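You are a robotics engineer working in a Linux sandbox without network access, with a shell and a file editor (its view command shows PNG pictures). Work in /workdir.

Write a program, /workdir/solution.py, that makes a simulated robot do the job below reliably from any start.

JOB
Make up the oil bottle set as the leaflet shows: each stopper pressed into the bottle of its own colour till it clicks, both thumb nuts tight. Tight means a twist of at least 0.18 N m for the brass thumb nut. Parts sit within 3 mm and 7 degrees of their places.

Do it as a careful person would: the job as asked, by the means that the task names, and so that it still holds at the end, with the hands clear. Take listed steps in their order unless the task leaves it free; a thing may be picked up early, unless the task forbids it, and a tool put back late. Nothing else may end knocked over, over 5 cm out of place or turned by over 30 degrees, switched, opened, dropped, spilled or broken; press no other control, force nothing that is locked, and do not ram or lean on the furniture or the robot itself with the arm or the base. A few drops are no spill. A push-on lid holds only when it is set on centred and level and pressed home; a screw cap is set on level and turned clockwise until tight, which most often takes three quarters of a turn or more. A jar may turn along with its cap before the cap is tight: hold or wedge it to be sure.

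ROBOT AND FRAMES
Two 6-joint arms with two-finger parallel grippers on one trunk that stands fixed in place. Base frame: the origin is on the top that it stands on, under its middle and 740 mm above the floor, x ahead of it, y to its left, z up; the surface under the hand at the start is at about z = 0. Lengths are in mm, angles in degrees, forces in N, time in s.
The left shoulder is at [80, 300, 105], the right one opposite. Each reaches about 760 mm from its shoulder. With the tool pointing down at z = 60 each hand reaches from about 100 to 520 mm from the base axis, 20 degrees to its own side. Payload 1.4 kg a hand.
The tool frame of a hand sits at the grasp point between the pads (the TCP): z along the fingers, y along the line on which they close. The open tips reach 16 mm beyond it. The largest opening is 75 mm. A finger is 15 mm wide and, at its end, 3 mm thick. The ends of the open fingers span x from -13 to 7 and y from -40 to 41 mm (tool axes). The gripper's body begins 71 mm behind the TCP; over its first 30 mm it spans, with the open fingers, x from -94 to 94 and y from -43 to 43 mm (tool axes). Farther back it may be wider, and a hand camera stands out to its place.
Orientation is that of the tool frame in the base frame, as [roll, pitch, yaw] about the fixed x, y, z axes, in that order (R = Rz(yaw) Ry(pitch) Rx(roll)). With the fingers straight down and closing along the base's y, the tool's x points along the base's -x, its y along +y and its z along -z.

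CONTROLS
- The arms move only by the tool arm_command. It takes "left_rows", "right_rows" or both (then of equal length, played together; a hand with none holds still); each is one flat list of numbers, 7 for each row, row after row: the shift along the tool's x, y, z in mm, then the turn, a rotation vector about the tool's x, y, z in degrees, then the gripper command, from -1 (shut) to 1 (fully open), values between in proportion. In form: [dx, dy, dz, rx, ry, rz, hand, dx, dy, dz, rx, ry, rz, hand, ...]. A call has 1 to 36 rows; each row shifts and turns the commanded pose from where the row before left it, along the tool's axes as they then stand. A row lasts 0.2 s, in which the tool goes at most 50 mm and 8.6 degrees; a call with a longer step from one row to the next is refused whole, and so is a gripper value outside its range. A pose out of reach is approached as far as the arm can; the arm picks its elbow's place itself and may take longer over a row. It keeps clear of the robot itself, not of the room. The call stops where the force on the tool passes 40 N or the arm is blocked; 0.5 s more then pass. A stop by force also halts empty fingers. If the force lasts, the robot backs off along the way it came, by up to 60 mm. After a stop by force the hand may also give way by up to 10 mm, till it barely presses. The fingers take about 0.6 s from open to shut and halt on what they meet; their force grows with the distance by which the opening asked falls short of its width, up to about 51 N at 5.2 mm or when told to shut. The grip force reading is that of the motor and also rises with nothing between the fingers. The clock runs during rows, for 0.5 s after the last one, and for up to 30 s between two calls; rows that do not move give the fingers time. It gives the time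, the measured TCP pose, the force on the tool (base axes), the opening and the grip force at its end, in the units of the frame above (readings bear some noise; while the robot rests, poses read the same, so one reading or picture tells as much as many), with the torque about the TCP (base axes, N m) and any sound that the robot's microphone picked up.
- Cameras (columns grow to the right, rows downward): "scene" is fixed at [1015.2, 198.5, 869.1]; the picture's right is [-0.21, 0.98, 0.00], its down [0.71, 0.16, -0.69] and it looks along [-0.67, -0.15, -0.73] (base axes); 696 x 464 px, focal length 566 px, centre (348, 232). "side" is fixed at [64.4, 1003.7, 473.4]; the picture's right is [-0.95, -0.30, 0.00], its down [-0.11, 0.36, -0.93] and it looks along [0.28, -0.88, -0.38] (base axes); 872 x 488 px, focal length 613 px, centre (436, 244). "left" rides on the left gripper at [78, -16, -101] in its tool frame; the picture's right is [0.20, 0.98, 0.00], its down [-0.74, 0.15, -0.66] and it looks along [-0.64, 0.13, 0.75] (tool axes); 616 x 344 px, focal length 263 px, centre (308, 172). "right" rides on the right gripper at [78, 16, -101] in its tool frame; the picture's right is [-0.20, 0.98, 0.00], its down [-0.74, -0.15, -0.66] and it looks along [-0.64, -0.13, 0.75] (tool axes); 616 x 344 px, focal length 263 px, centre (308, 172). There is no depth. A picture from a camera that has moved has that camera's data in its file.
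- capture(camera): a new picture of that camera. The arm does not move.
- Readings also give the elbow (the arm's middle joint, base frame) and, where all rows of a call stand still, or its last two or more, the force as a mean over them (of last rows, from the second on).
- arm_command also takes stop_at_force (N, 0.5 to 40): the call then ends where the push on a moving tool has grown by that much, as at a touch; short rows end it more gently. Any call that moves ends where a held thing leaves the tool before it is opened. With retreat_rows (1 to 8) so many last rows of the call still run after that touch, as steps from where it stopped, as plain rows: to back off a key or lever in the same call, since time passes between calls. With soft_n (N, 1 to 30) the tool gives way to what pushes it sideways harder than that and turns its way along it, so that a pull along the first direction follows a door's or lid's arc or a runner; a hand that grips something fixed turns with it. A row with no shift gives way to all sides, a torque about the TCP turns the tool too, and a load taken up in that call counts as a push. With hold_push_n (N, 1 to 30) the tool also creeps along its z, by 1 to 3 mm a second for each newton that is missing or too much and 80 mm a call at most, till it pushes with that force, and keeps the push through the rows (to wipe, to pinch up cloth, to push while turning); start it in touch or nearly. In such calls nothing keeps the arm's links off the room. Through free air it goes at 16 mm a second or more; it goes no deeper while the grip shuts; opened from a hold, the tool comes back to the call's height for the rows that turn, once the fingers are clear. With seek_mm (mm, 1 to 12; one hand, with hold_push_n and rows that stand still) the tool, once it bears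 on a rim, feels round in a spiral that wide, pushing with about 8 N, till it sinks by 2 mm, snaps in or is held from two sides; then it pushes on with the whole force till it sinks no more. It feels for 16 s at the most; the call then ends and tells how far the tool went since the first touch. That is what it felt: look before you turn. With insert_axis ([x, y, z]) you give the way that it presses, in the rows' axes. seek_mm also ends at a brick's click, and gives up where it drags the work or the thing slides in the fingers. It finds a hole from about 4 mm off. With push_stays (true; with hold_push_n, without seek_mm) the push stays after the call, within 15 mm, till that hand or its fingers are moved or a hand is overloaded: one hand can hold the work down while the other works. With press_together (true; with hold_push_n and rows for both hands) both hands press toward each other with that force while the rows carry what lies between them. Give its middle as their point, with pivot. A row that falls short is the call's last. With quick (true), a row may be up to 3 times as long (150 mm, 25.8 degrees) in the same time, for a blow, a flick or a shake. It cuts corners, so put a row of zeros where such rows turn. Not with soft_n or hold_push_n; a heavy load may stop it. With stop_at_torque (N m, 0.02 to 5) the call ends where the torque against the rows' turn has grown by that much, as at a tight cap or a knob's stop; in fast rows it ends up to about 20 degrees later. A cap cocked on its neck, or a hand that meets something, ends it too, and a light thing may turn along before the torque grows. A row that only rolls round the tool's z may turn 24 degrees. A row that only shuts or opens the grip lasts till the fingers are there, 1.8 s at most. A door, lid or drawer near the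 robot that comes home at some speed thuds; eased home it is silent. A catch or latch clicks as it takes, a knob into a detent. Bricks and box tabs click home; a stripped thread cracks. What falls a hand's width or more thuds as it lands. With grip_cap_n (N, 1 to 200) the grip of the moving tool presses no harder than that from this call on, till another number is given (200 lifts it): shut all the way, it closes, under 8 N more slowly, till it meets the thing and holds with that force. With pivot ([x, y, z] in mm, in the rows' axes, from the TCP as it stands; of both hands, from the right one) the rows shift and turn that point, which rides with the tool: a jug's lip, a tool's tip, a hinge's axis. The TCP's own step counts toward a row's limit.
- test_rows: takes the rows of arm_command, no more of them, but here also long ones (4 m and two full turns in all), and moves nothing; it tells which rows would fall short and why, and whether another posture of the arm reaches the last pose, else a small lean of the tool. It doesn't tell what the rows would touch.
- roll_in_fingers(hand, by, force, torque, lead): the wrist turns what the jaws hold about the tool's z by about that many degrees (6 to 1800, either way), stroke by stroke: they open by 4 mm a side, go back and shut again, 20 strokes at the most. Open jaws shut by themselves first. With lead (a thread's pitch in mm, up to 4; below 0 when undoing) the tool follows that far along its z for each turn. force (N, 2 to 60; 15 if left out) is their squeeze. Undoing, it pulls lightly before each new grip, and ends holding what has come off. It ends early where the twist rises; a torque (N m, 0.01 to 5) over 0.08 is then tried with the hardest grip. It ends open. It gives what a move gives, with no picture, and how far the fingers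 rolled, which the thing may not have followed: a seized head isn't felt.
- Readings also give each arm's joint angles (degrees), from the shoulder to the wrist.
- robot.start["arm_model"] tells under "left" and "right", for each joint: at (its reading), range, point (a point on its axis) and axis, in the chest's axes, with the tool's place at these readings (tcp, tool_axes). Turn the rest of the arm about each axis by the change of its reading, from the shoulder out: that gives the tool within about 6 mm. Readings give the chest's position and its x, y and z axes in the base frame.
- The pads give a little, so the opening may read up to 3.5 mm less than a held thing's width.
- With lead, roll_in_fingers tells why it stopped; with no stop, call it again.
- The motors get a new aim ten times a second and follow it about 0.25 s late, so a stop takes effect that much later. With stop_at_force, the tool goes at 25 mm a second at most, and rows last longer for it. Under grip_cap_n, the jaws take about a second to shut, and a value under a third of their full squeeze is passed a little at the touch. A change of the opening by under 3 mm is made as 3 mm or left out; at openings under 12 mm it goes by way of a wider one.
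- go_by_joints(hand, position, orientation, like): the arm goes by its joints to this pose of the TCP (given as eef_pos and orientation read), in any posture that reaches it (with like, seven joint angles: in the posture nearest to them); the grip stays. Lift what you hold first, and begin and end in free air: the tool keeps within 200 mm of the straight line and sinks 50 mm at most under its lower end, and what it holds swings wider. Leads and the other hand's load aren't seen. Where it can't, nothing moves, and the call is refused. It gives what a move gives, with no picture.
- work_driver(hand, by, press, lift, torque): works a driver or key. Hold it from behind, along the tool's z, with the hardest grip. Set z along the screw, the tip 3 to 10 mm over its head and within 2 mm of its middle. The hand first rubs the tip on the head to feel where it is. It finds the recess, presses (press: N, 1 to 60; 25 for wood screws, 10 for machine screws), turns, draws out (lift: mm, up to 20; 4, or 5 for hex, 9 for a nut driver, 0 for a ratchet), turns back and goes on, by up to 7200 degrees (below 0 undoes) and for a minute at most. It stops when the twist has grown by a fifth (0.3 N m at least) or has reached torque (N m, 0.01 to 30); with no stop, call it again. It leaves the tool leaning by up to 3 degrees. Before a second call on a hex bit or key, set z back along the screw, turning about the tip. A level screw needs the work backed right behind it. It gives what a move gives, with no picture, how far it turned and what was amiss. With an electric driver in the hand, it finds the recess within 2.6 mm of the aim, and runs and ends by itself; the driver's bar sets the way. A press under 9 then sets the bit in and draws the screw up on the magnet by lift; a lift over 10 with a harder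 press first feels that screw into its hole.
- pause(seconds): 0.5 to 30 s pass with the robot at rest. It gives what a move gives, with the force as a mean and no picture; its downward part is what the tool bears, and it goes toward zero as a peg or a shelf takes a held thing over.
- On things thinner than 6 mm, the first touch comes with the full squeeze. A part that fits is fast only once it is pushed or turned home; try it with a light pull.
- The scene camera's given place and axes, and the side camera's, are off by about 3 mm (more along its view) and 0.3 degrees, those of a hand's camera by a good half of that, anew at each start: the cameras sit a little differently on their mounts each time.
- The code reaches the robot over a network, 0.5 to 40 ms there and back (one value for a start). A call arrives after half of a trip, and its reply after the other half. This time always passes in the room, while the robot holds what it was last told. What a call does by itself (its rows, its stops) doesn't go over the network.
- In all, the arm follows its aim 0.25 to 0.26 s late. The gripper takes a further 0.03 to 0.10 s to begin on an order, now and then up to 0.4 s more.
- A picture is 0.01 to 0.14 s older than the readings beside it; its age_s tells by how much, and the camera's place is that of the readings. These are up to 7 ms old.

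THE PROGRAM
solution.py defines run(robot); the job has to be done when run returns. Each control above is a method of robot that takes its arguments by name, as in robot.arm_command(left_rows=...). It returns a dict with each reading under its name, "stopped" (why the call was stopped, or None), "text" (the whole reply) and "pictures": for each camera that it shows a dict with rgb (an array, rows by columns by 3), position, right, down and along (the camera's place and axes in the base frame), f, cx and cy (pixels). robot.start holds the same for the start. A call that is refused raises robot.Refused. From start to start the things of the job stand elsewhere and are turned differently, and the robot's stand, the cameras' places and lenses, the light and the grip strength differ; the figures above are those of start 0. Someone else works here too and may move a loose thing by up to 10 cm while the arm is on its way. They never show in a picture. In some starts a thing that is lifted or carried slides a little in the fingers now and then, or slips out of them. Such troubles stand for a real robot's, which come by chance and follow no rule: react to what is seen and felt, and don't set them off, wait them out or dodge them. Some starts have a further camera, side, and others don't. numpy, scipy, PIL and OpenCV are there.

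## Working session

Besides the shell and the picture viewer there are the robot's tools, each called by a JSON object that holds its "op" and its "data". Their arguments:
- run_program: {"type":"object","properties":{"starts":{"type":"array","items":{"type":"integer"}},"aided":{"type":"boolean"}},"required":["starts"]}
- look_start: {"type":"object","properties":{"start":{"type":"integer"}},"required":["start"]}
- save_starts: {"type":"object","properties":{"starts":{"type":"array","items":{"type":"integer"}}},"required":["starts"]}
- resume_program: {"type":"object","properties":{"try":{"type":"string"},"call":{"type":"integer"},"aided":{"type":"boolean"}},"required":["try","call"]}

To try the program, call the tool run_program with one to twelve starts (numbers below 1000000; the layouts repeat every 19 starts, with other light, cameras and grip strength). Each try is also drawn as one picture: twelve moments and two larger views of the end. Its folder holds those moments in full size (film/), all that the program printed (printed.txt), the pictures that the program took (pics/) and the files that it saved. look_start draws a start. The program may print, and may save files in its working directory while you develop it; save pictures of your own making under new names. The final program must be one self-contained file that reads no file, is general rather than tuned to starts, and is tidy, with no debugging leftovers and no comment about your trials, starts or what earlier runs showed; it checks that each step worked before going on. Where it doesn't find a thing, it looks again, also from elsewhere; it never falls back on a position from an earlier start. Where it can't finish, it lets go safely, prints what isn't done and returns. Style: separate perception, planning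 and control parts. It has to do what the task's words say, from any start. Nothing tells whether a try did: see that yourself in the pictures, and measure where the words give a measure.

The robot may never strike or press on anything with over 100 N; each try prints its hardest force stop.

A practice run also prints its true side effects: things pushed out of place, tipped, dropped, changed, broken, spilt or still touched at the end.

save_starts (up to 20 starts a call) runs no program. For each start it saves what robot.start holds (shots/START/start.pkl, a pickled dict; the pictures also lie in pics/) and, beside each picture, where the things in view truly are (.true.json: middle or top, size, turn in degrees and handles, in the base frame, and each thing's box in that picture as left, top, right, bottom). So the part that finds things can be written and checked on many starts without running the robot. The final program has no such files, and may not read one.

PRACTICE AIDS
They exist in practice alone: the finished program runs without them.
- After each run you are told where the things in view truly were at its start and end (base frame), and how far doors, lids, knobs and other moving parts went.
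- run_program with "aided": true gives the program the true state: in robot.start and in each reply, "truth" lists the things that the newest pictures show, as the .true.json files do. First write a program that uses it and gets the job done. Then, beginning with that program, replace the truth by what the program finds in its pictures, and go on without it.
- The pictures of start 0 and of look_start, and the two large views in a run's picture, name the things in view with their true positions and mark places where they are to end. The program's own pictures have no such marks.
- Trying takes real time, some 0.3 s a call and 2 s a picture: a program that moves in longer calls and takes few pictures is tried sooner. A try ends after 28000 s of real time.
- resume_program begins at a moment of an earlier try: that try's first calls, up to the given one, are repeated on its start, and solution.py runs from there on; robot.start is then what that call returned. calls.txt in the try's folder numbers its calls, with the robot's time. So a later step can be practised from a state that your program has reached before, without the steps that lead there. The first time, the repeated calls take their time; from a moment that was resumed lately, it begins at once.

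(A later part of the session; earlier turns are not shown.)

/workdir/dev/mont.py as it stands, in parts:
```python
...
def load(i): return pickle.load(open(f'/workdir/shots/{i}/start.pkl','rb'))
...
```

View /workdir/v/scene_0.jpg

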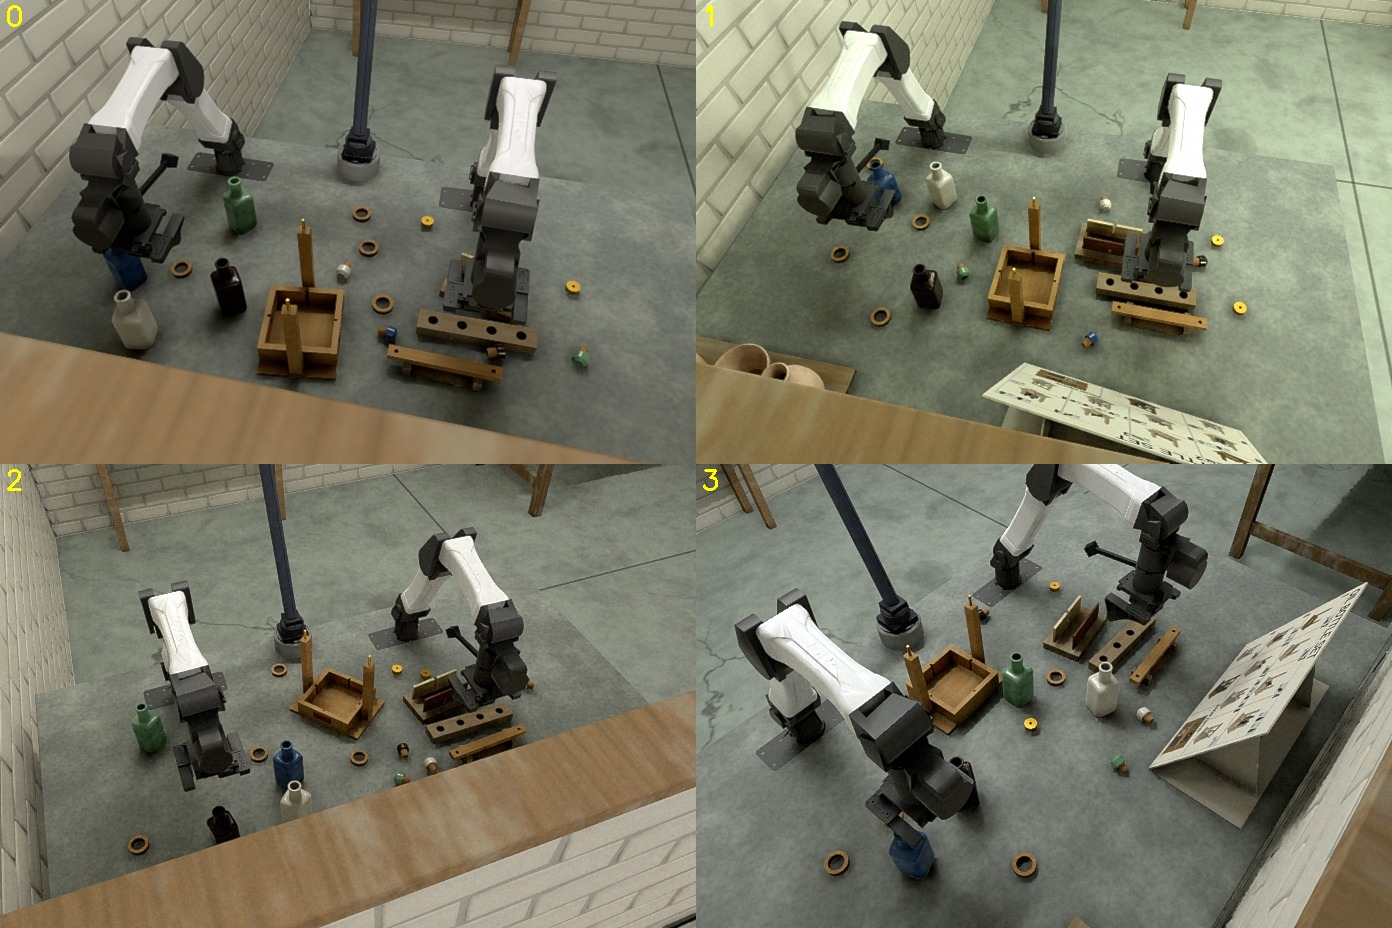

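View /workdir/v/scene_1.jpg

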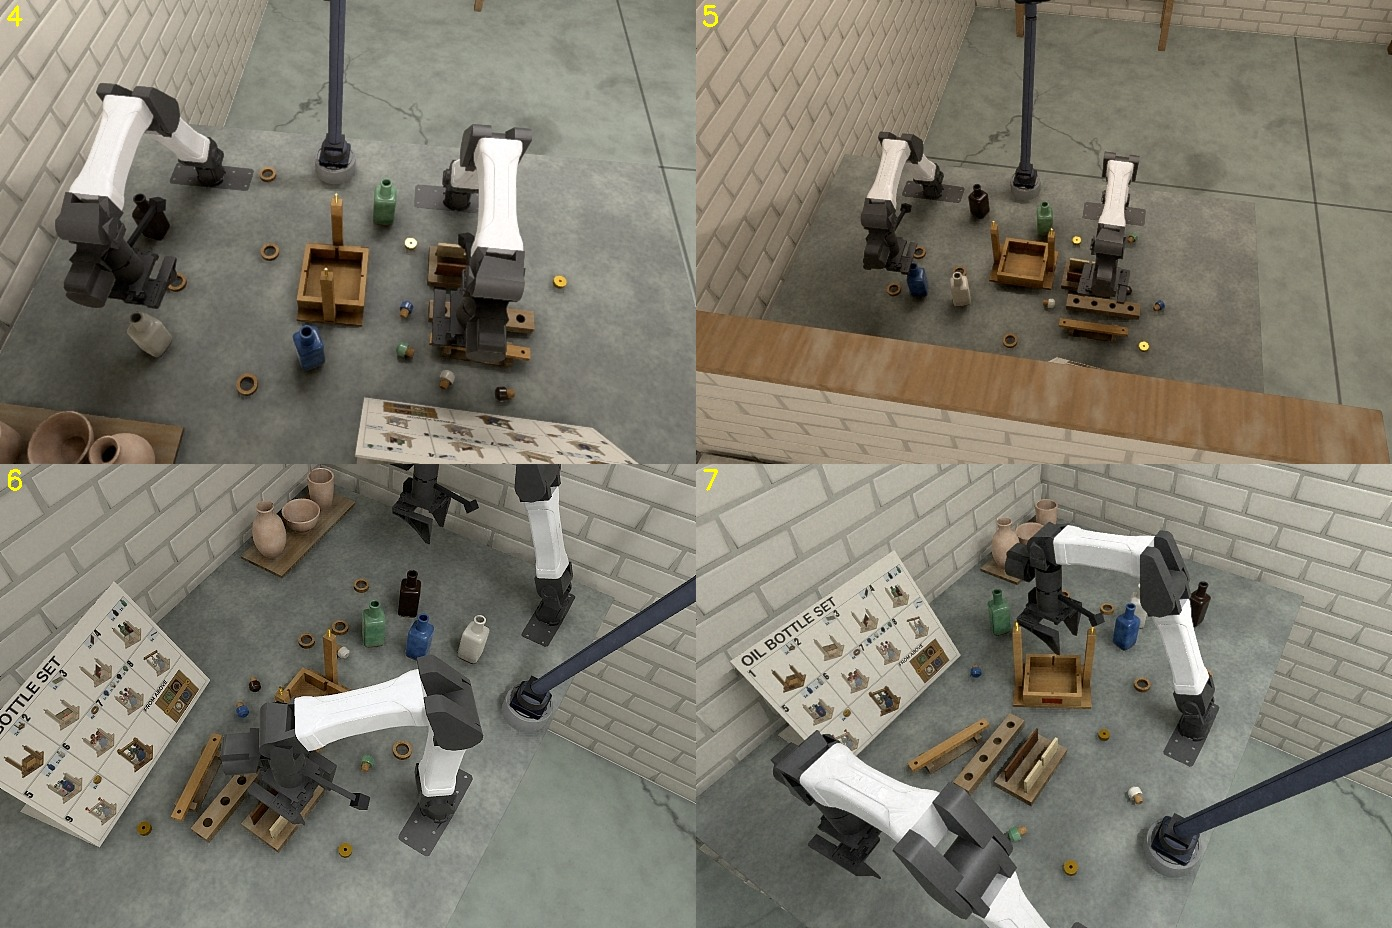

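View /workdir/v/side_0.jpg

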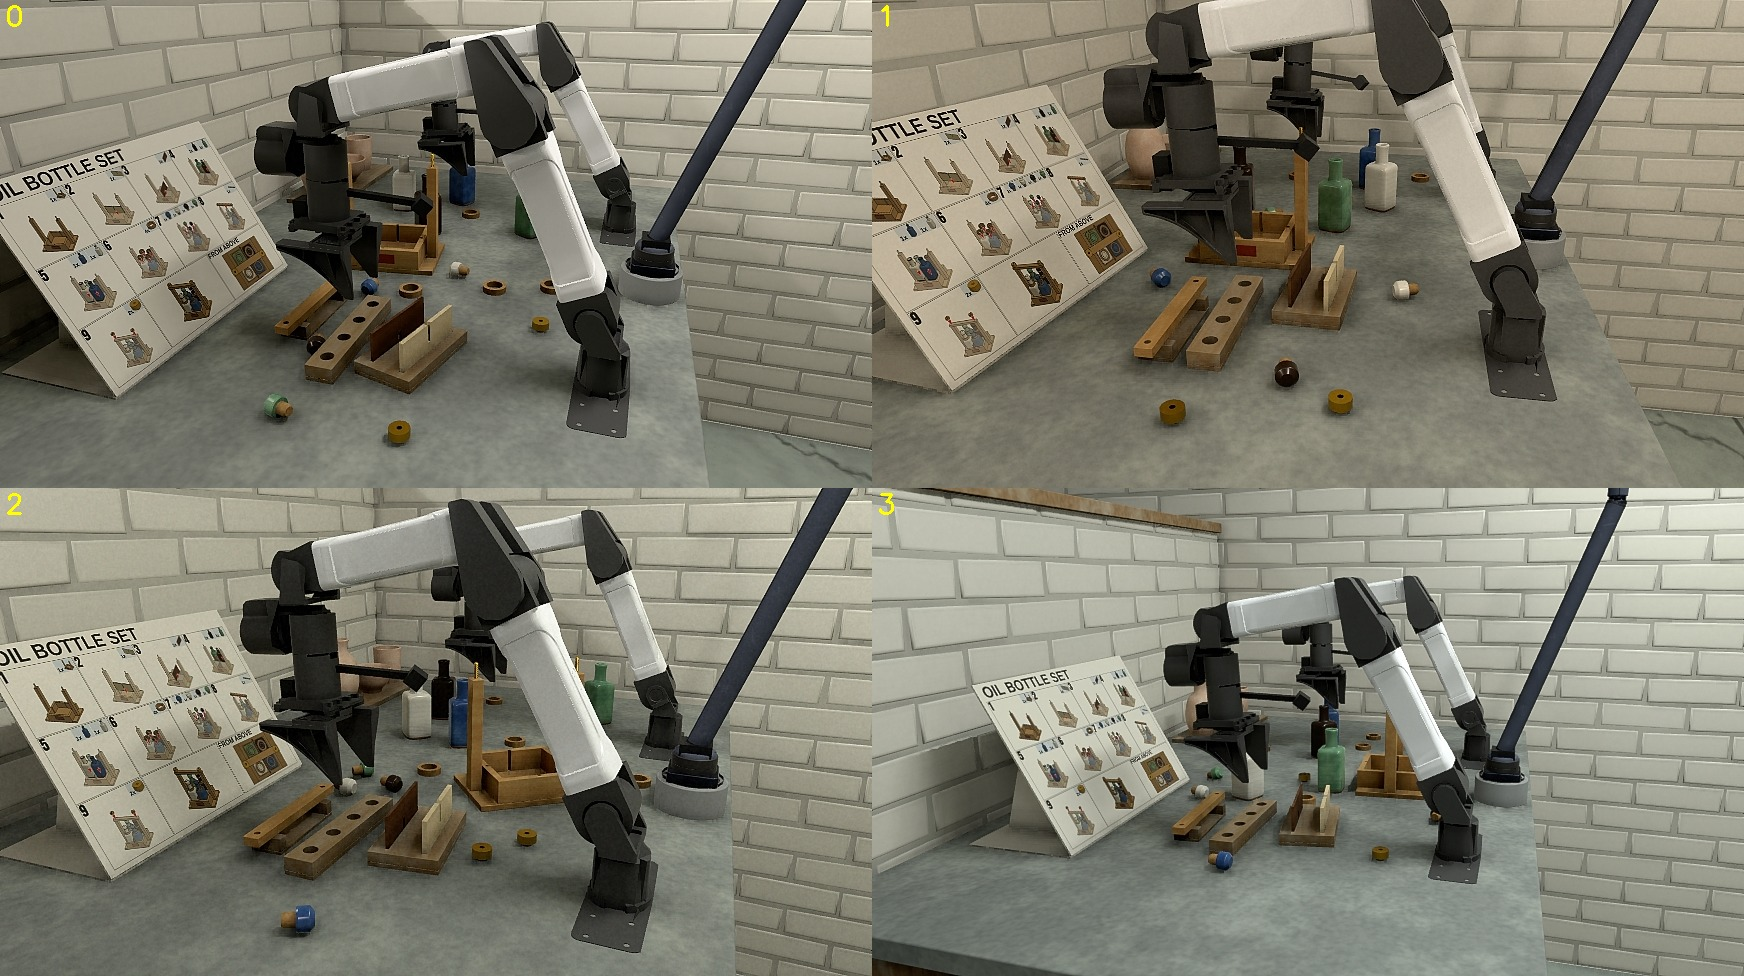

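View /workdir/v/scene_2.jpg

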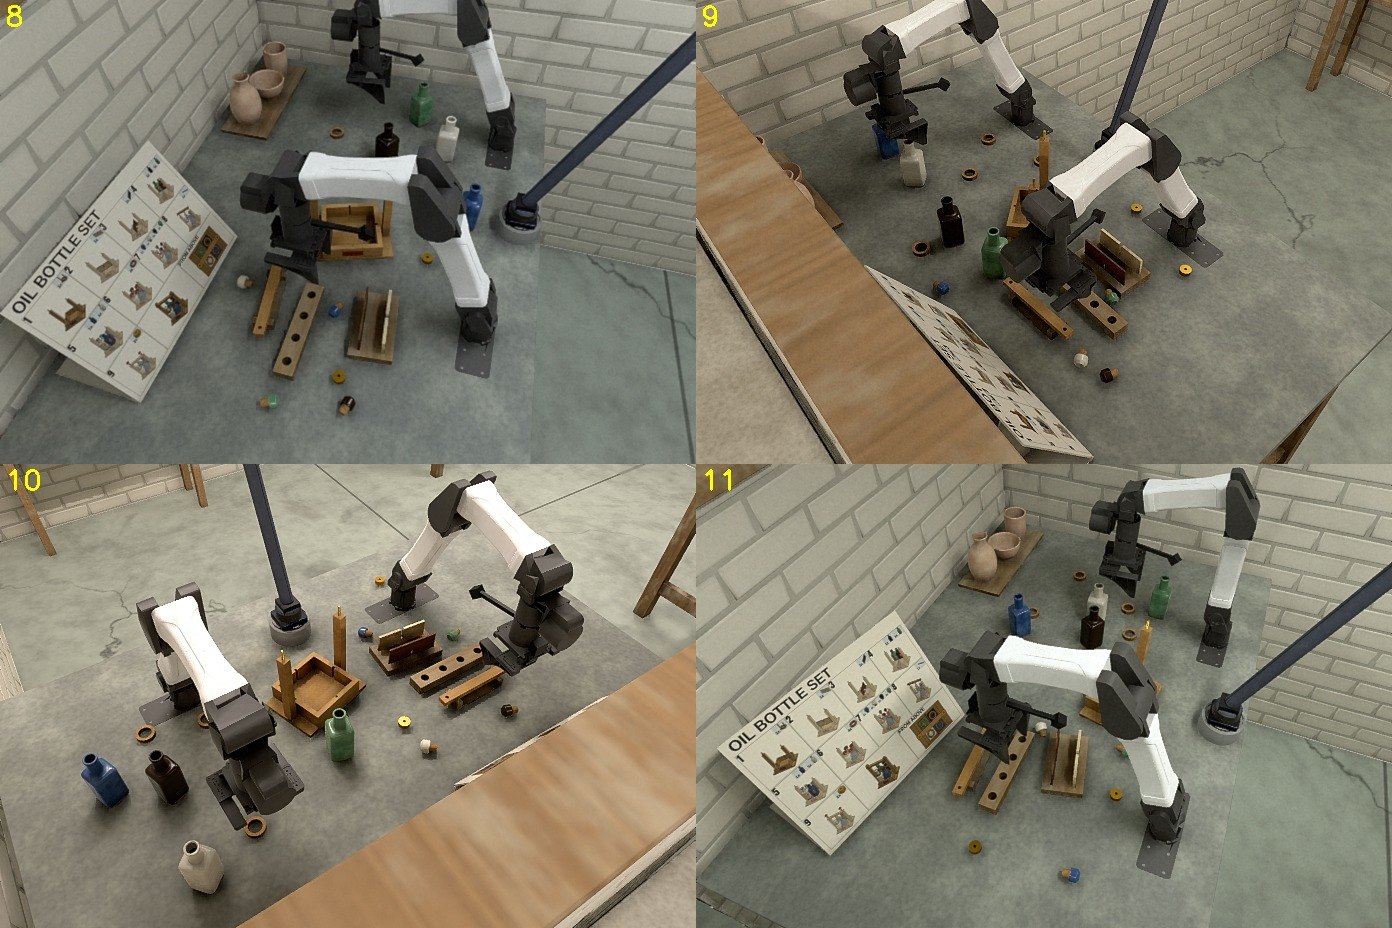

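View /workdir/v/scene_3.jpg

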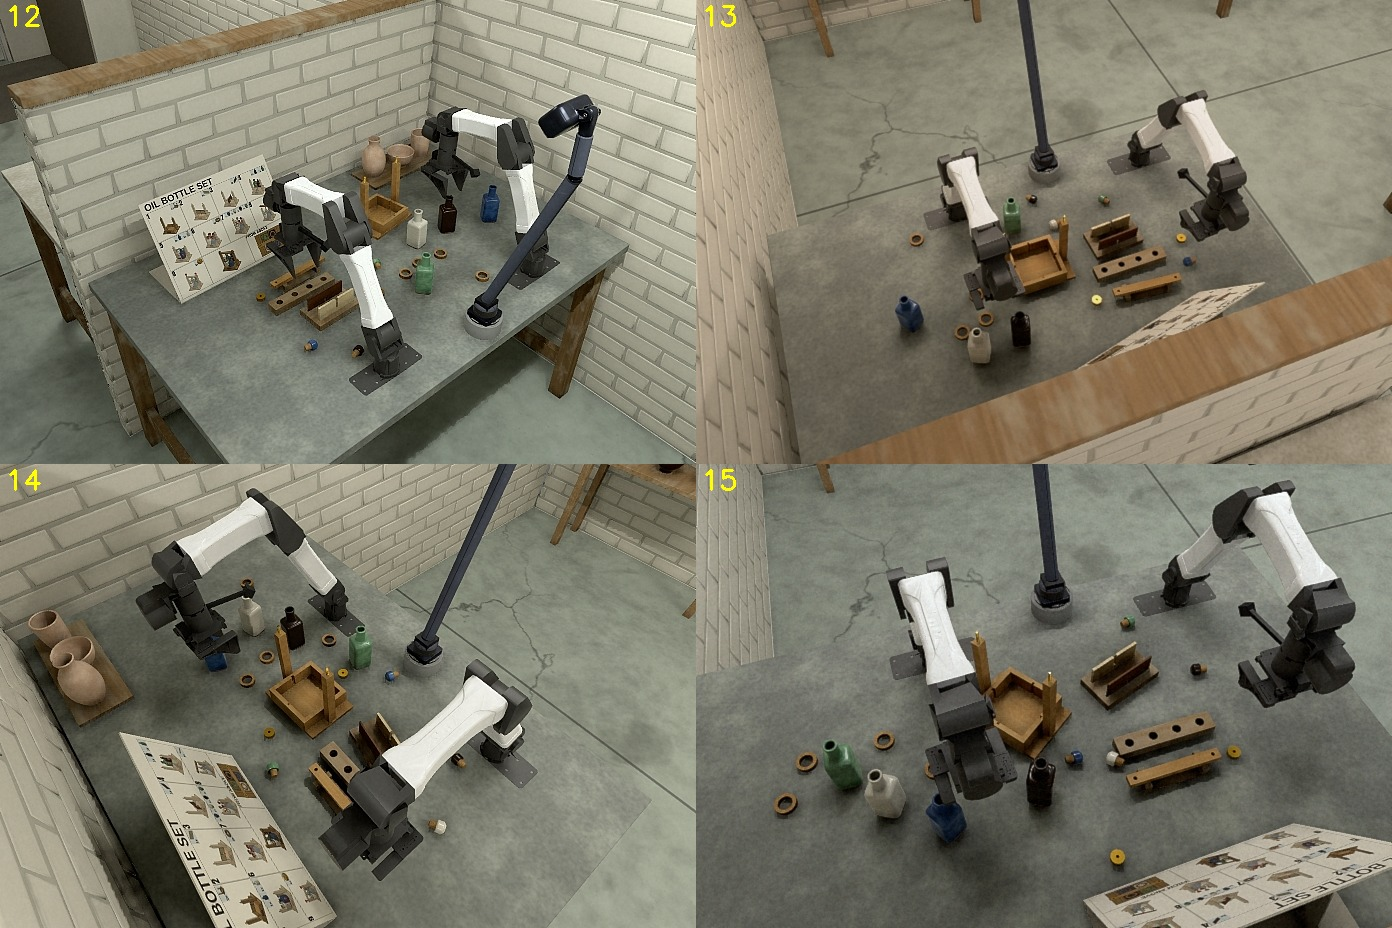

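```bash
cd /workdir; cat > dev/tr.py <<'E'
import json,glob,pickle,numpy as np
def truth(i):
    seen={}
    for f in sorted(glob.glob(f'/workdir/shots/{i}/pics/*.true.json')):
        for t in json.load(open(f))['things']:
            seen[(t['name'],tuple(t['centre']))]=t
    return list(seen.values())
if __name__=='__main__':
  for i in range(19):
    T=truth(i)
    s=pickle.load(open(f'/workdir/shots/{i}/start.pkl','rb'))
    print(i,s['left_eef_pos'],s['right_eef_pos'],s['chest position'])
    print('   ',' '.join('%s(%d,%d|%d%s)'%(''.join(w[:2] for w in t['name'].split()),t['centre'][0],t['centre'][1],t['yaw'],'' if t['tilt']==0 else ' t%d'%t['tilt']) for t in sorted(T,key=lambda t:t['name'].split()[::-1])))
E
python3 dev/tr.py
```

```text
0 [396.6, 297.0, 106.3] [398.6, -296.9, 116.7] [0.1, 0.1, 104.9]
    bloibo(447,-152|-54) bloibo(431,-367|-115) groibo(240,-205|-124) whoibo(549,-287|-80) oaca(474,-5|-173) codrco(387,126|-111) codrco(159,40|124) codrco(386,-281|-167) codrco(253,73|-116) dadi(340,305|-105) padi(293,317|-105) oaha(502,249|-91) brthnu(157,183|25) brthnu(275,477|-100) blst(452,338|179 t93) grst(427,482|-87 t93)
1 [398.0, 296.4, 120.6] [398.2, -296.5, 125.6] [0.2, -0.1, 104.9]
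    bloibo(521,-149|-83) bloibo(281,-339|158) groibo(329,-78|164) whoibo(256,-205|153) oaca(449,47|180) codrco(333,-237|-26) codrco(583,-237|54) codrco(179,-417|-61) codrco(455,-387|-37) dadi(338,211|-92) padi(290,213|-92) oaha(477,329|-90) brthnu(252,451|-120) brthnu(417,497|-14) blst(317,410|-175 t93) grst(447,-100|-51 t93)
2 [398.5, 296.7, 109.4] [396.6, -297.1, 118.6] [-0.1, 0.0, 105.1]
    bloibo(522,-309|13) bloibo(416,-143|30) groibo(204,-403|43) whoibo(519,-159|132) oaca(248,31|39) codrco(414,21|-6) codrco(460,-474|-110) codrco(324,-186|84) codrco(81,-64|-173) dadi(343,271|-83) padi(296,264|-83) oaha(493,302|-87) brthnu(231,275|94) brthnu(190,215|-27) blst(437,119|-123 t93) grst(507,85|156 t93)
3 [398.6, 296.8, 114.8] [399.0, -296.8, 125.8] [-0.1, 0.0, 104.9]
    bloibo(414,-205|58) bloibo(439,-344|-67) groibo(332,36|91) whoibo(480,126|159) oaca(216,-40|-86) codrco(581,-230|-161) codrco(361,125|14) codrco(340,-315|164) codrco(336,-431|-165) dadi(334,265|-80) padi(286,256|-80) oaha(498,301|-86) brthnu(403,-7|43) brthnu(173,350|164) blst(105,161|-19 t93) grst(593,32|14 t69)
4 [398.7, 296.8, 106.4] [397.5, -296.6, 118.0] [0.1, 0.2, 105.0]
    bloibo(235,-381|-9) bloibo(487,18|-61) groibo(131,131|2) whoibo(498,-293|-111) oaca(320,42|2) codrco(558,-93|-20) codrco(43,-162|-132) codrco(361,-294|175) codrco(261,-111|-177) dadi(279,315|-90) padi(231,315|-90) oaha(437,343|-93) brthnu(206,198|-56) brthnu(263,519|14) blst(518,393|3 t93) grst(456,202|171 t93)
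5 [393.1, 297.1, 111.5] [397.0, -296.6, 118.4] [0.1, -0.2, 105.0]
    bloibo(122,-127|-27) bloibo(438,-239|-170) groibo(159,89|11) whoibo(448,-110|109) oaca(308,50|-91) codrco(560,55|-155) codrco(450,-315|-20) codrco(362,-137|-76) codrco(310,-277|139) dadi(348,246|-92) padi(300,248|-92) oaha(495,280|-90) brthnu(523,424|71) brthnu(193,195|-66) blst(346,362|-39 t93) grst(160,364|76 t93)
6 [237.6, 460.4, 113.3] [397.1, -296.6, 118.8] [-0.1, -0.1, 104.9]
    bloibo(367,-123|115) bloibo(280,-18|-85) groibo(392,5|-141) whoibo(174,-81|91) oaca(396,256|-89) codrco(180,230|-83) codrco(523,98|54) codrco(477,20|-26) codrco(508,-128|71) dadi(337,470|-92) padi(289,471|-92) oaha(494,514|-74) brthnu(164,476|-62) brthnu(516,652|125) blst(546,271|-159 t93) grst(225,301|-146 t93)
7 [398.4, 296.4, 110.1] [397.9, -296.7, 118.3] [0.1, 0.1, 105.1]
    bloibo(191,-661|-106) bloibo(316,-478|70) groibo(633,-351|-36) whoibo(323,-571|108) oaca(402,-244|-151) codrco(415,-578|-139) codrco(213,-361|26) codrco(92,-472|23) codrco(553,-563|52) dadi(344,-16|-90) padi(296,-16|-90) oaha(495,37|-110) brthnu(225,-172|-146) brthnu(144,129|119) blst(396,146|-105 t93) grst(264,124|138 t93)
8 [396.5, 296.9, 110.1] [397.8, -296.4, 118.0] [-0.0, -0.2, 105.0]
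    bloibo(356,-145|56) bloibo(120,14|-5) groibo(300,-339|-130) whoibo(206,-210|179) oaca(379,131|-161) codrco(378,-236|-69) codrco(516,-219|119) codrco(532,-70|-34) dadi(293,355|-84) padi(245,350|-84) oaha(500,348|-82) brthnu(192,152|-74) brthnu(310,477|66) blst(280,528|-22 t93) grst(421,559|-72 t93) whst(568,325|59 t93)
9 [398.0, 296.4, 99.6] [396.1, -295.8, 122.2] [-0.0, -0.2, 105.0]
    bloibo(478,-34|-20) bloibo(430,-411|-9) groibo(456,107|-52) whoibo(435,-265|-133) oaca(284,49|43) codrco(551,-53|162) codrco(194,-281|102) codrco(317,-194|128) codrco(141,-119|137) dadi(279,265|-90) padi(231,265|-90) oaha(463,258|-87) brthnu(83,173|-113) brthnu(141,380|-177) blst(452,462|-41 t93) grst(320,329|155 t93)
10 [397.7, 296.6, 109.6] [398.0, -296.5, 117.3] [0.0, 0.1, 105.1]
    bloibo(269,-411|-71) bloibo(212,-512|-159) groibo(366,-87|76) whoibo(466,-425|130) oaca(212,-52|-73) codrco(145,-285|-11) codrco(110,-410|66) codrco(427,-311|81) dadi(238,193|-95) padi(190,197|-95) oaha(393,252|-90) brthnu(384,63|-36) brthnu(-36,295|-9) blst(483,273|-31 t93) grst(235,326|-12 t93) whst(463,66|-66 t93)
11 [394.0, 297.0, 117.0] [305.1, -297.2, 124.6] [-0.0, 0.0, 105.0]
    bloibo(376,-156|148) bloibo(577,-126|54) groibo(237,-351|-1) whoibo(394,-250|-87) oaca(239,10|80) codrco(320,-333|170) codrco(575,-209|136) codrco(505,-426|26) codrco(286,-227|158) dadi(325,244|-76) padi(279,232|-76) oaha(491,310|-85) brthnu(401,487|8) brthnu(175,269|-36) blst(452,133|147 t93) grst(191,154|103 t93)
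12 [398.4, 296.7, 114.5] [396.7, -299.8, 123.6] [-0.1, 0.0, 104.9]
    bloibo(373,-258|-119) bloibo(323,-412|-37) groibo(212,11|131) whoibo(381,-127|-79) oaca(556,-128|99) codrco(292,6|101) codrco(301,-59|153) codrco(291,-143|97) codrco(135,-160|-159) dadi(341,275|-88) padi(293,274|-88) oaha(485,262|-87) brthnu(272,127|-27) brthnu(479,400|93) blst(140,327|-159 t93) grst(373,49|-107 t93)
13 [398.2, 296.0, 108.1] [399.2, -300.1, 120.4] [0.2, 0.2, 105.1]
    bloibo(520,-260|166) bloibo(374,-516|129) groibo(170,-163|-17) whoibo(526,-373|-114) oaca(330,-150|-90) codrco(435,-330|-174) codrco(451,-400|180) codrco(356,-332|-130) codrco(117,-440|-171) dadi(341,96|-86) padi(293,93|-86) oaha(503,109|-95) brthnu(389,276|167) brthnu(489,-33|-138) blst(99,-79|125 t93) grst(180,126|139 t93)
14 [398.7, 296.5, 114.5] [398.4, -295.9, 122.4] [-0.2, 0.2, 105.2]
    bloibo(224,-281|-5) bloibo(430,-351|68) groibo(128,-110|73) whoibo(282,-397|-168) oaca(311,-96|-87) codrco(315,-282|-142) codrco(399,-249|-78) codrco(145,-222|146) codrco(194,-578|-62) dadi(290,123|-101) padi(243,133|-101) oaha(423,165|-90) brthnu(194,-101|1) brthnu(444,-75|38) blst(153,267|-24 t93) grst(493,13|-30 t93)
15 [397.3, 297.0, 109.5] [397.1, -296.6, 117.2] [-0.2, -0.0, 105.0]
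    bloibo(455,-176|-119) bloibo(466,-358|-149) groibo(303,-521|-2) whoibo(388,-454|62) oaca(266,-168|-143) codrco(341,-358|67) codrco(324,-642|12) codrco(245,-597|-44) codrco(245,-443|-105) dadi(273,80|-70) padi(227,64|-70) oaha(495,80|-90) brthnu(618,-87|-98) brthnu(495,215|-140) blst(287,245|-35 t93) grst(108,152|175 t93)
16 [397.2, 296.8, 106.7] [397.9, -296.5, 117.9] [0.1, -0.1, 105.2]
    bloibo(512,-103|-133) bloibo(475,-469|-139) groibo(184,-418|12) whoibo(306,-405|39) oaca(328,-92|-94) codrco(438,-282|74) codrco(546,-330|117) codrco(113,-437|100) codrco(285,-258|-40) dadi(333,210|-93) padi(285,212|-93) oaha(497,208|-68) brthnu(436,352|-119) brthnu(432,39|79) blst(154,351|-152 t93) grst(70,117|130 t93)
17 [398.3, 296.2, 111.2] [397.4, -296.7, 119.5] [-0.2, -0.0, 105.2]
    bloibo(587,-255|-178) bloibo(442,-553|129) groibo(307,-103|-89) whoibo(423,-356|-172) oaca(260,-371|-28) codrco(292,-204|-175) codrco(501,-175|61) codrco(300,-546|93) codrco(553,-405|-90) dadi(200,68|-73) padi(154,54|-73) oaha(476,104|-93) brthnu(363,223|19) brthnu(558,115|143) blst(296,157|29 t93) grst(417,-160|-38 t93)
18 [397.2, 296.5, 101.6] [398.8, -296.3, 118.2] [-0.2, -0.0, 104.9]
    bloibo(459,32|-128) bloibo(176,-343|172) groibo(469,116|-3) whoibo(435,-146|-28) oaca(294,13|-94) codrco(54,-85|-48) codrco(441,-246|-31) codrco(260,-448|-112) codrco(453,-399|37) dadi(337,240|-99) padi(290,247|-99) oaha(515,326|-69) brthnu(168,416|-146) brthnu(264,425|3) blst(535,56|-149 t93) grst(196,173|172 t93)
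```

```bash
cd /workdir; python3 -c "
import pickle,cv2,numpy as np
from PIL import Image
s=pickle.load(open('shots/2/start.pkl','rb'))
im=s['pictures']['side']['rgb'][110:400,0:310]
Image.fromarray(cv2.resize(im,None,fx=4,fy=4,interpolation=cv2.INTER_CUBIC)).save('v/a.jpg',quality=92)
"
```

```text
(no output)
```

View /workdir/v/a.jpg

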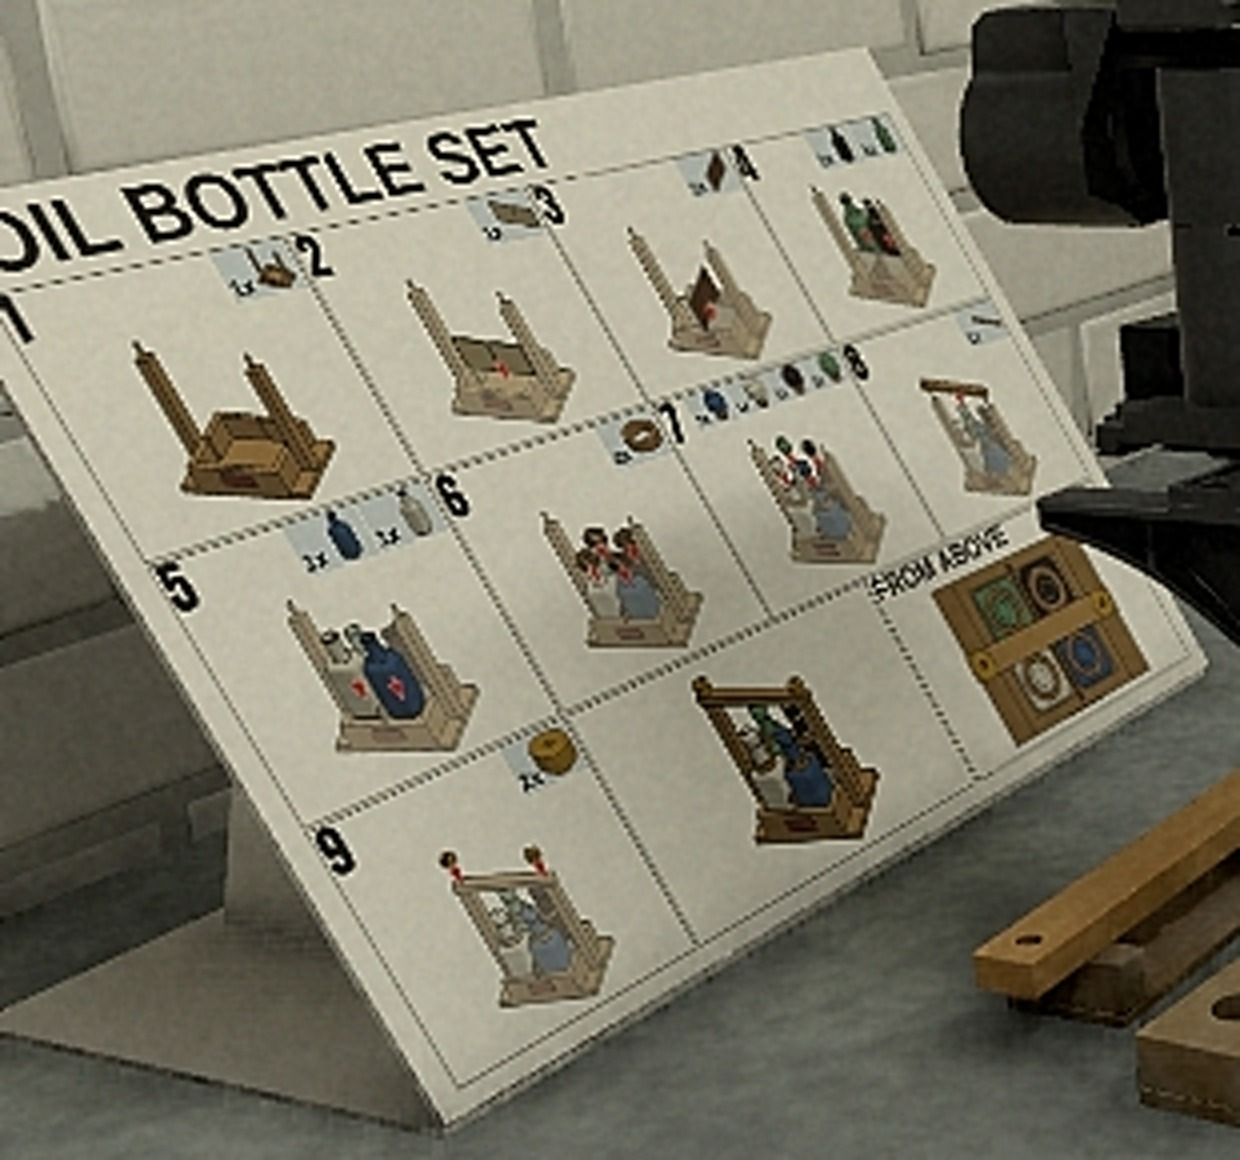

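```bash
cd /workdir; pip list 2>/dev/null | head -40; which gcc g++ cc clang; python3 --version
cat > dev/kin0.py <<'E'
import pickle,numpy as np
from scipy.spatial.transform import Rotation as Ro
np.set_printoptions(precision=3,suppress=True,linewidth=150)
for st in (0,6,11):
  s=pickle.load(open(f'/workdir/shots/{st}/start.pkl','rb'))
  for h in ('left','right'):
    m=s['arm_model'][h]
    P=np.array(m['point']);A=np.array(m['axis']);t=np.array(m['tcp']);R=np.array(m['tool_axes']).T
    zero=[0,0,0,90,90,90,0]
    for j in range(7):
        if j==2: continue
        r=Ro.from_rotvec(A[j]/np.linalg.norm(A[j])*np.radians(zero[j]-m['at'][j])).as_matrix()
        P[j+1:]=(P[j+1:]-P[j])@r.T+P[j];A[j+1:]=A[j+1:]@r.T;t=r@(t-P[j])+P[j];R=r@R
    print(st,h,m['range']);print(np.hstack([P,A]).round(2).tolist());print(t,R.round(3).tolist())
E
python3 dev/kin0.py
cat > solution.py <<'E'
import time, os, sys, pickle
def run(robot):
    print(os.getcwd(), os.listdir('.'), sys.version, os.cpu_count())
    print([a for a in dir(robot) if not a.startswith('_')])
    print([k for k in robot.start])
    print(robot.start.get('truth'))
    t=time.time()
    r=robot.arm_command(left_rows=[0,0,-20,0,0,0,1]*2)
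    print(time.time()-t, r['text'], list(r['pictures']))
    t=time.time()
    r=robot.arm_command(left_rows=[0,0,-20,0,0,0,1]*2,right_rows=[0,0,-20,0,0,0,1]*2)
    print(time.time()-t, r['text'], list(r['pictures']))
    t=time.time()
    r=robot.capture(camera='left')
    print(time.time()-t, r['text'], list(r['pictures']), list(r))
    t=time.time()
    r=robot.test_rows(left_rows=[0,0,-50,0,0,0,1]*3)
    print(time.time()-t, r['text'], list(r))
    t=time.time()
    r=robot.pause(seconds=0.5)
    print(time.time()-t, r['text'], list(r))
    t=time.time()
    r=robot.go_by_joints(hand='left',position=[400,300,250],orientation=[180,40,180])
    print(time.time()-t, r['text'], list(r))
    r=robot.capture(camera='left')
    r=robot.capture(camera='scene')
    print(r.get('truth'))
E
```

```text
Python 3.13.15
0 left [[-148.0, 173.0], [-88.0, 118.0], [0.0, 0.0], [2.0, 175.0], [-88.0, 88.0], [2.0, 178.0], [-118.0, 118.0]]
[[60.0, 300.0, -40.9, 0.0, 0.0, -1.0], [80.0, 300.02, 0.0, -0.0, 1.0, 0.0], [80.0, 300.02, 0.0, 0.0, 0.0, 0.0], [80.0, 300.0, 264.06, -0.0, 1.0, 0.0], [324.99, 299.99, 323.99, -0.0, 1.0, 0.0], [364.47, 300.01, 250.01, 1.0, 0.0, 0.0], [324.99, 299.99, 214.75, -0.0, 0.0, 1.0]]
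[281.052 300.014  83.737] [[-1.0, 0.0, 0.0], [0.0, 1.0, -0.0], [-0.0, -0.0, -1.0]]
0 right [[-148.0, 173.0], [-88.0, 118.0], [0.0, 0.0], [2.0, 175.0], [-88.0, 88.0], [2.0, 178.0], [-118.0, 118.0]]
[[60.0, -300.0, -40.9, 0.0, 0.0, 1.0], [80.0, -300.02, -0.0, -0.0, 1.0, 0.0], [80.0, -300.02, -0.0, 0.0, 0.0, 0.0], [80.0, -300.0, 264.04, -0.0, 1.0, -0.0], [325.0, -299.95, 323.98, -0.0, 1.0, -0.0], [364.5, -299.97, 249.96, -1.0, -0.0, 0.0], [324.96, -299.97, 214.72, -0.0, 0.0, -1.0]]
[ 281.032 -299.969   83.67 ] [[-1.0, -0.0, -0.0], [-0.0, 1.0, 0.0], [0.0, 0.0, -1.0]]
6 left [[-148.0, 173.0], [-88.0, 118.0], [0.0, 0.0], [2.0, 175.0], [-88.0, 88.0], [2.0, 178.0], [-118.0, 118.0]]
[[60.0, 300.0, -40.9, 0.0, 0.0, -1.0], [79.98, 299.93, 0.0, -0.0, 1.0, 0.0], [79.98, 299.93, 0.0, 0.0, 0.0, 0.0], [79.99, 299.99, 264.07, -0.0, 1.0, -0.0], [324.95, 299.97, 324.03, -0.0, 1.0, 0.0], [364.5, 300.0, 250.05, 1.0, -0.0, -0.0], [325.0, 299.94, 214.72, 0.0, -0.0, 1.0]]
[280.997 299.973  83.694] [[-1.0, 0.0, -0.0], [0.0, 1.0, 0.0], [0.0, -0.0, -1.0]]
6 right [[-148.0, 173.0], [-88.0, 118.0], [0.0, 0.0], [2.0, 175.0], [-88.0, 88.0], [2.0, 178.0], [-118.0, 118.0]]
[[60.0, -300.0, -40.9, 0.0, 0.0, 1.0], [80.0, -299.94, 0.0, -0.0, 1.0, 0.0], [80.0, -299.94, 0.0, 0.0, 0.0, 0.0], [79.99, -299.96, 264.04, -0.0, 1.0, 0.0], [324.95, -299.92, 324.1, -0.0, 1.0, 0.0], [364.46, -299.98, 250.03, -1.0, -0.0, -0.0], [324.97, -299.96, 214.73, 0.0, 0.0, -1.0]]
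[ 281.015 -300.041   83.718] [[-1.0, -0.0, 0.0], [-0.0, 1.0, 0.0], [-0.0, 0.0, -1.0]]
11 left [[-148.0, 173.0], [-88.0, 118.0], [0.0, 0.0], [2.0, 175.0], [-88.0, 88.0], [2.0, 178.0], [-118.0, 118.0]]
[[60.0, 300.0, -40.9, 0.0, 0.0, -1.0], [80.0, 299.93, 0.0, -0.0, 1.0, 0.0], [80.0, 299.93, 0.0, 0.0, 0.0, 0.0], [79.99, 299.97, 264.06, -0.0, 1.0, -0.0], [324.98, 299.99, 324.07, -0.0, 1.0, -0.0], [364.45, 300.03, 250.03, 1.0, 0.0, -0.0], [324.98, 300.0, 214.79, -0.0, 0.0, 1.0]]
[280.981 300.049  83.701] [[-1.0, -0.0, 0.0], [-0.0, 1.0, -0.0], [0.0, 0.0, -1.0]]
11 right [[-148.0, 173.0], [-88.0, 118.0], [0.0, 0.0], [2.0, 175.0], [-88.0, 88.0], [2.0, 178.0], [-118.0, 118.0]]
[[60.0, -300.0, -40.9, 0.0, 0.0, 1.0], [80.0, -299.94, 0.0, 0.0, 1.0, 0.0], [80.0, -299.94, 0.0, 0.0, 0.0, 0.0], [80.03, -300.01, 263.99, 0.0, 1.0, -0.0], [324.91, -299.96, 324.08, 0.0, 1.0, -0.0], [364.43, -300.03, 250.02, -1.0, 0.0, -0.0], [324.95, -300.05, 214.74, 0.0, -0.0, -1.0]]
[ 281.021 -300.045   83.774] [[-1.0, 0.0, 0.0], [0.0, 1.0, -0.0], [-0.0, -0.0, -1.0]]which: no gcc in (/usr/local/sbin:/usr/local/bin:/usr/sbin:/usr/bin:/sbin:/bin)
which: no g++ in (/usr/local/sbin:/usr/local/bin:/usr/sbin:/usr/bin:/sbin:/bin)
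which: no cc in (/usr/local/sbin:/usr/local/bin:/usr/sbin:/usr/bin:/sbin:/bin)
which: no clang in (/usr/local/sbin:/usr/local/bin:/usr/sbin:/usr/bin:/sbin:/bin)
```

{"op": "run_program", "data": {"starts": [0], "aided": true}}

```text
start 0: the program ran to its end; ended at 4 s after 8 calls; force stops 0; side effects: none; picture: runs/002_start0/film.png
truly, at the start (base frame, mm): oak caddy middle [474.0, -5.0, 105.0], turned -173.0 degrees; pale divider middle [293.0, 317.0, 34.0], turned -105.0 degrees; dark divider middle [340.0, 305.0, 34.0], turned -105.0 degrees; oak handle middle [502.0, 249.0, 29.0], turned -91.0 degrees; green oil bottle middle [240.0, -205.0, 64.0], turned -124.0 degrees; cork drip collar middle [387.0, 126.0, 6.0], turned -111.0 degrees; black oil bottle middle [447.0, -152.0, 64.0], turned -54.0 degrees; cork drip collar middle [159.0, 40.0, 6.0], turned 124.0 degrees; white oil bottle middle [549.0, -287.0, 64.0], turned -80.0 degrees; cork drip collar middle [386.0, -281.0, 6.0], turned -167.0 degrees; blue oil bottle middle [431.0, -367.0, 64.0], turned -115.0 degrees; cork drip collar middle [253.0, 73.0, 6.0], turned -116.0 degrees; brass thumb nut middle [157.0, 183.0, 8.0], turned 25.0 degrees; brass thumb nut middle [275.0, 477.0, 8.0], turned -100.0 degrees; green stopper middle [427.0, 482.0, 14.0], turned -87.0 degrees; black stopper middle [452.0, 338.0, 13.0], turned 179.0 degrees
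truly, at the end (base frame, mm): oak caddy middle [474.0, -5.0, 105.0], turned -173.0 degrees; pale divider middle [293.0, 317.0, 34.0], turned -105.0 degrees; dark divider middle [340.0, 305.0, 34.0], turned -105.0 degrees; oak handle middle [502.0, 249.0, 29.0], turned -91.0 degrees; green oil bottle middle [240.0, -205.0, 64.0], turned -124.0 degrees; cork drip collar middle [387.0, 126.0, 6.0], turned -111.0 degrees; black oil bottle middle [447.0, -152.0, 64.0], turned -54.0 degrees; cork drip collar middle [159.0, 40.0, 6.0], turned 124.0 degrees; white oil bottle middle [549.0, -287.0, 64.0], turned -80.0 degrees; cork drip collar middle [386.0, -281.0, 6.0], turned -167.0 degrees; blue oil bottle middle [431.0, -367.0, 64.0], turned -115.0 degrees; cork drip collar middle [253.0, 73.0, 6.0], turned -116.0 degrees; brass thumb nut middle [157.0, 183.0, 8.0], turned 25.0 degrees; brass thumb nut middle [275.0, 477.0, 8.0], turned -100.0 degrees; green stopper middle [427.0, 482.0, 14.0], turned -87.0 degrees; black stopper middle [452.0, 338.0, 13.0], turned 179.0 degrees
ft_joint angles', 'left_elbow', 'right_eef_pos', 'right_orientation', 'right_force', 'right_wrist_torque', 'right_opening', 'right_grip_force', 'right_joint angles', 'right_elbow', 'chest position', 'chest axes', 'truth', 'pictures']
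[{'name': 'oak caddy', 'centre': [474.0, -5.0, 105.0], 'size': [188.0, 136.0, 209.0], 'yaw': -173.0, 'tilt': 0, 'foot_top_z': [0.0, 209.0]}, {'name': 'pale divider', 'centre': [293.0, 317.0, 34.0], 'size': [123.0, 6.0, 56.0], 'yaw': -105.0, 'tilt': 0, 'foot_top_z': [6.0, 62.0]}, {'name': 'dark divider', 'centre': [340.0, 305.0, 34.0], 'size': [123.0, 4.0, 56.0], 'yaw': -105.0, 'tilt': 0, 'foot_top_z': [6.0, 62.0]}, {'name': 'oak handle', 'centre': [502.0, 249.0, 29.0], 'size': [192.0, 22.0, 12.0], 'yaw': -91.0, 'tilt': 0, 'foot_top_z': [23.0, 35.0]}, {'name': 'green oil bottle', 'centre': [240.0, -205.0, 64.0], 'size': [50.0, 50.0, 128.0], 'yaw': -124.0, 'tilt': 0, 'foot_top_z': [0.0, 128.0]}, {'name': 'cork drip collar', 'centre': [387.0, 126.0, 6.0], 'size': [40.0, 38.0, 11.0], 'yaw': -111.0, 'tilt': 0, 'foot_top_z': [0.0, 11.0]}, {'name': 'black oil bottle', 'centre': [447.0, -152.0, 64.0], 'size': [50.0, 50.0, 128.0], 'yaw': -54.0, 'tilt': 0, 'foot_top_z': [0.0, 128.0]}, {'name': 'cork drip collar', 'centre': [159.0, 40.0, 6.0], 'size': [40.0, 38.0, 11.0], 'yaw': 124.0, 'tilt': 0, 'foot_top_z': [0.0, 11.0]}, {'name': 'white oil bottle', 'centre': [549.0, -287.0, 64.0], 'size': [50.0, 50.0, 128.0], 'yaw': -80.0, 'tilt': 0, 'foot_top_z': [0.0, 128.0]}, {'name': 'cork drip collar', 'centre': [386.0, -281.0, 6.0], 'size': [40.0, 38.0, 11.0], 'yaw': -167.0, 'tilt': 0, 'foot_top_z': [0.0, 11.0]}, {'name': 'blue oil bottle', 'centre': [431.0, -367.0, 64.0], 'size': [50.0, 50.0, 128.0], 'yaw': -115.0, 'tilt': 0, 'foot_top_z': [0.0, 128.0]}, {'name': 'cork drip collar', 'centre': [253.0, 73.0, 6.0], 'size': [40.0, 38.0, 11.0], 'yaw': -116.0, 'tilt': 0, 'foot_top_z': [0.0, 11.0]}, {'name': 'brass thumb nut', 'centre': [157.0, 183.0, 8.0], 'size': [26.0, 26.0, 16.0], 'yaw': 25.0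, 'tilt': 0, 'foot_top_z': [0.0, 16.0]}, {'name': 'brass thumb nut', 'centre': [275.0, 477.0, 8.0], 'size': [26.0, 26.0, 16.0], 'yaw': -100.0, 'tilt': 0, 'foot_top_z': [0.0, 16.0]}, {'name': 'green stopper', 'centre': [427.0, 482.0, 14.0], 'size': [27.0, 27.0, 34.0], 'yaw': -87.0, 'tilt': 93, 'foot_top_z': [-3.0, 30.0]}, {'name': 'black stopper', 'centre': [452.0, 338.0, 13.0], 'size': [27.0, 27.0, 34.0], 'yaw': 179.0, 'tilt': 93, 'foot_top_z': [-3.0, 30.0]}]
```

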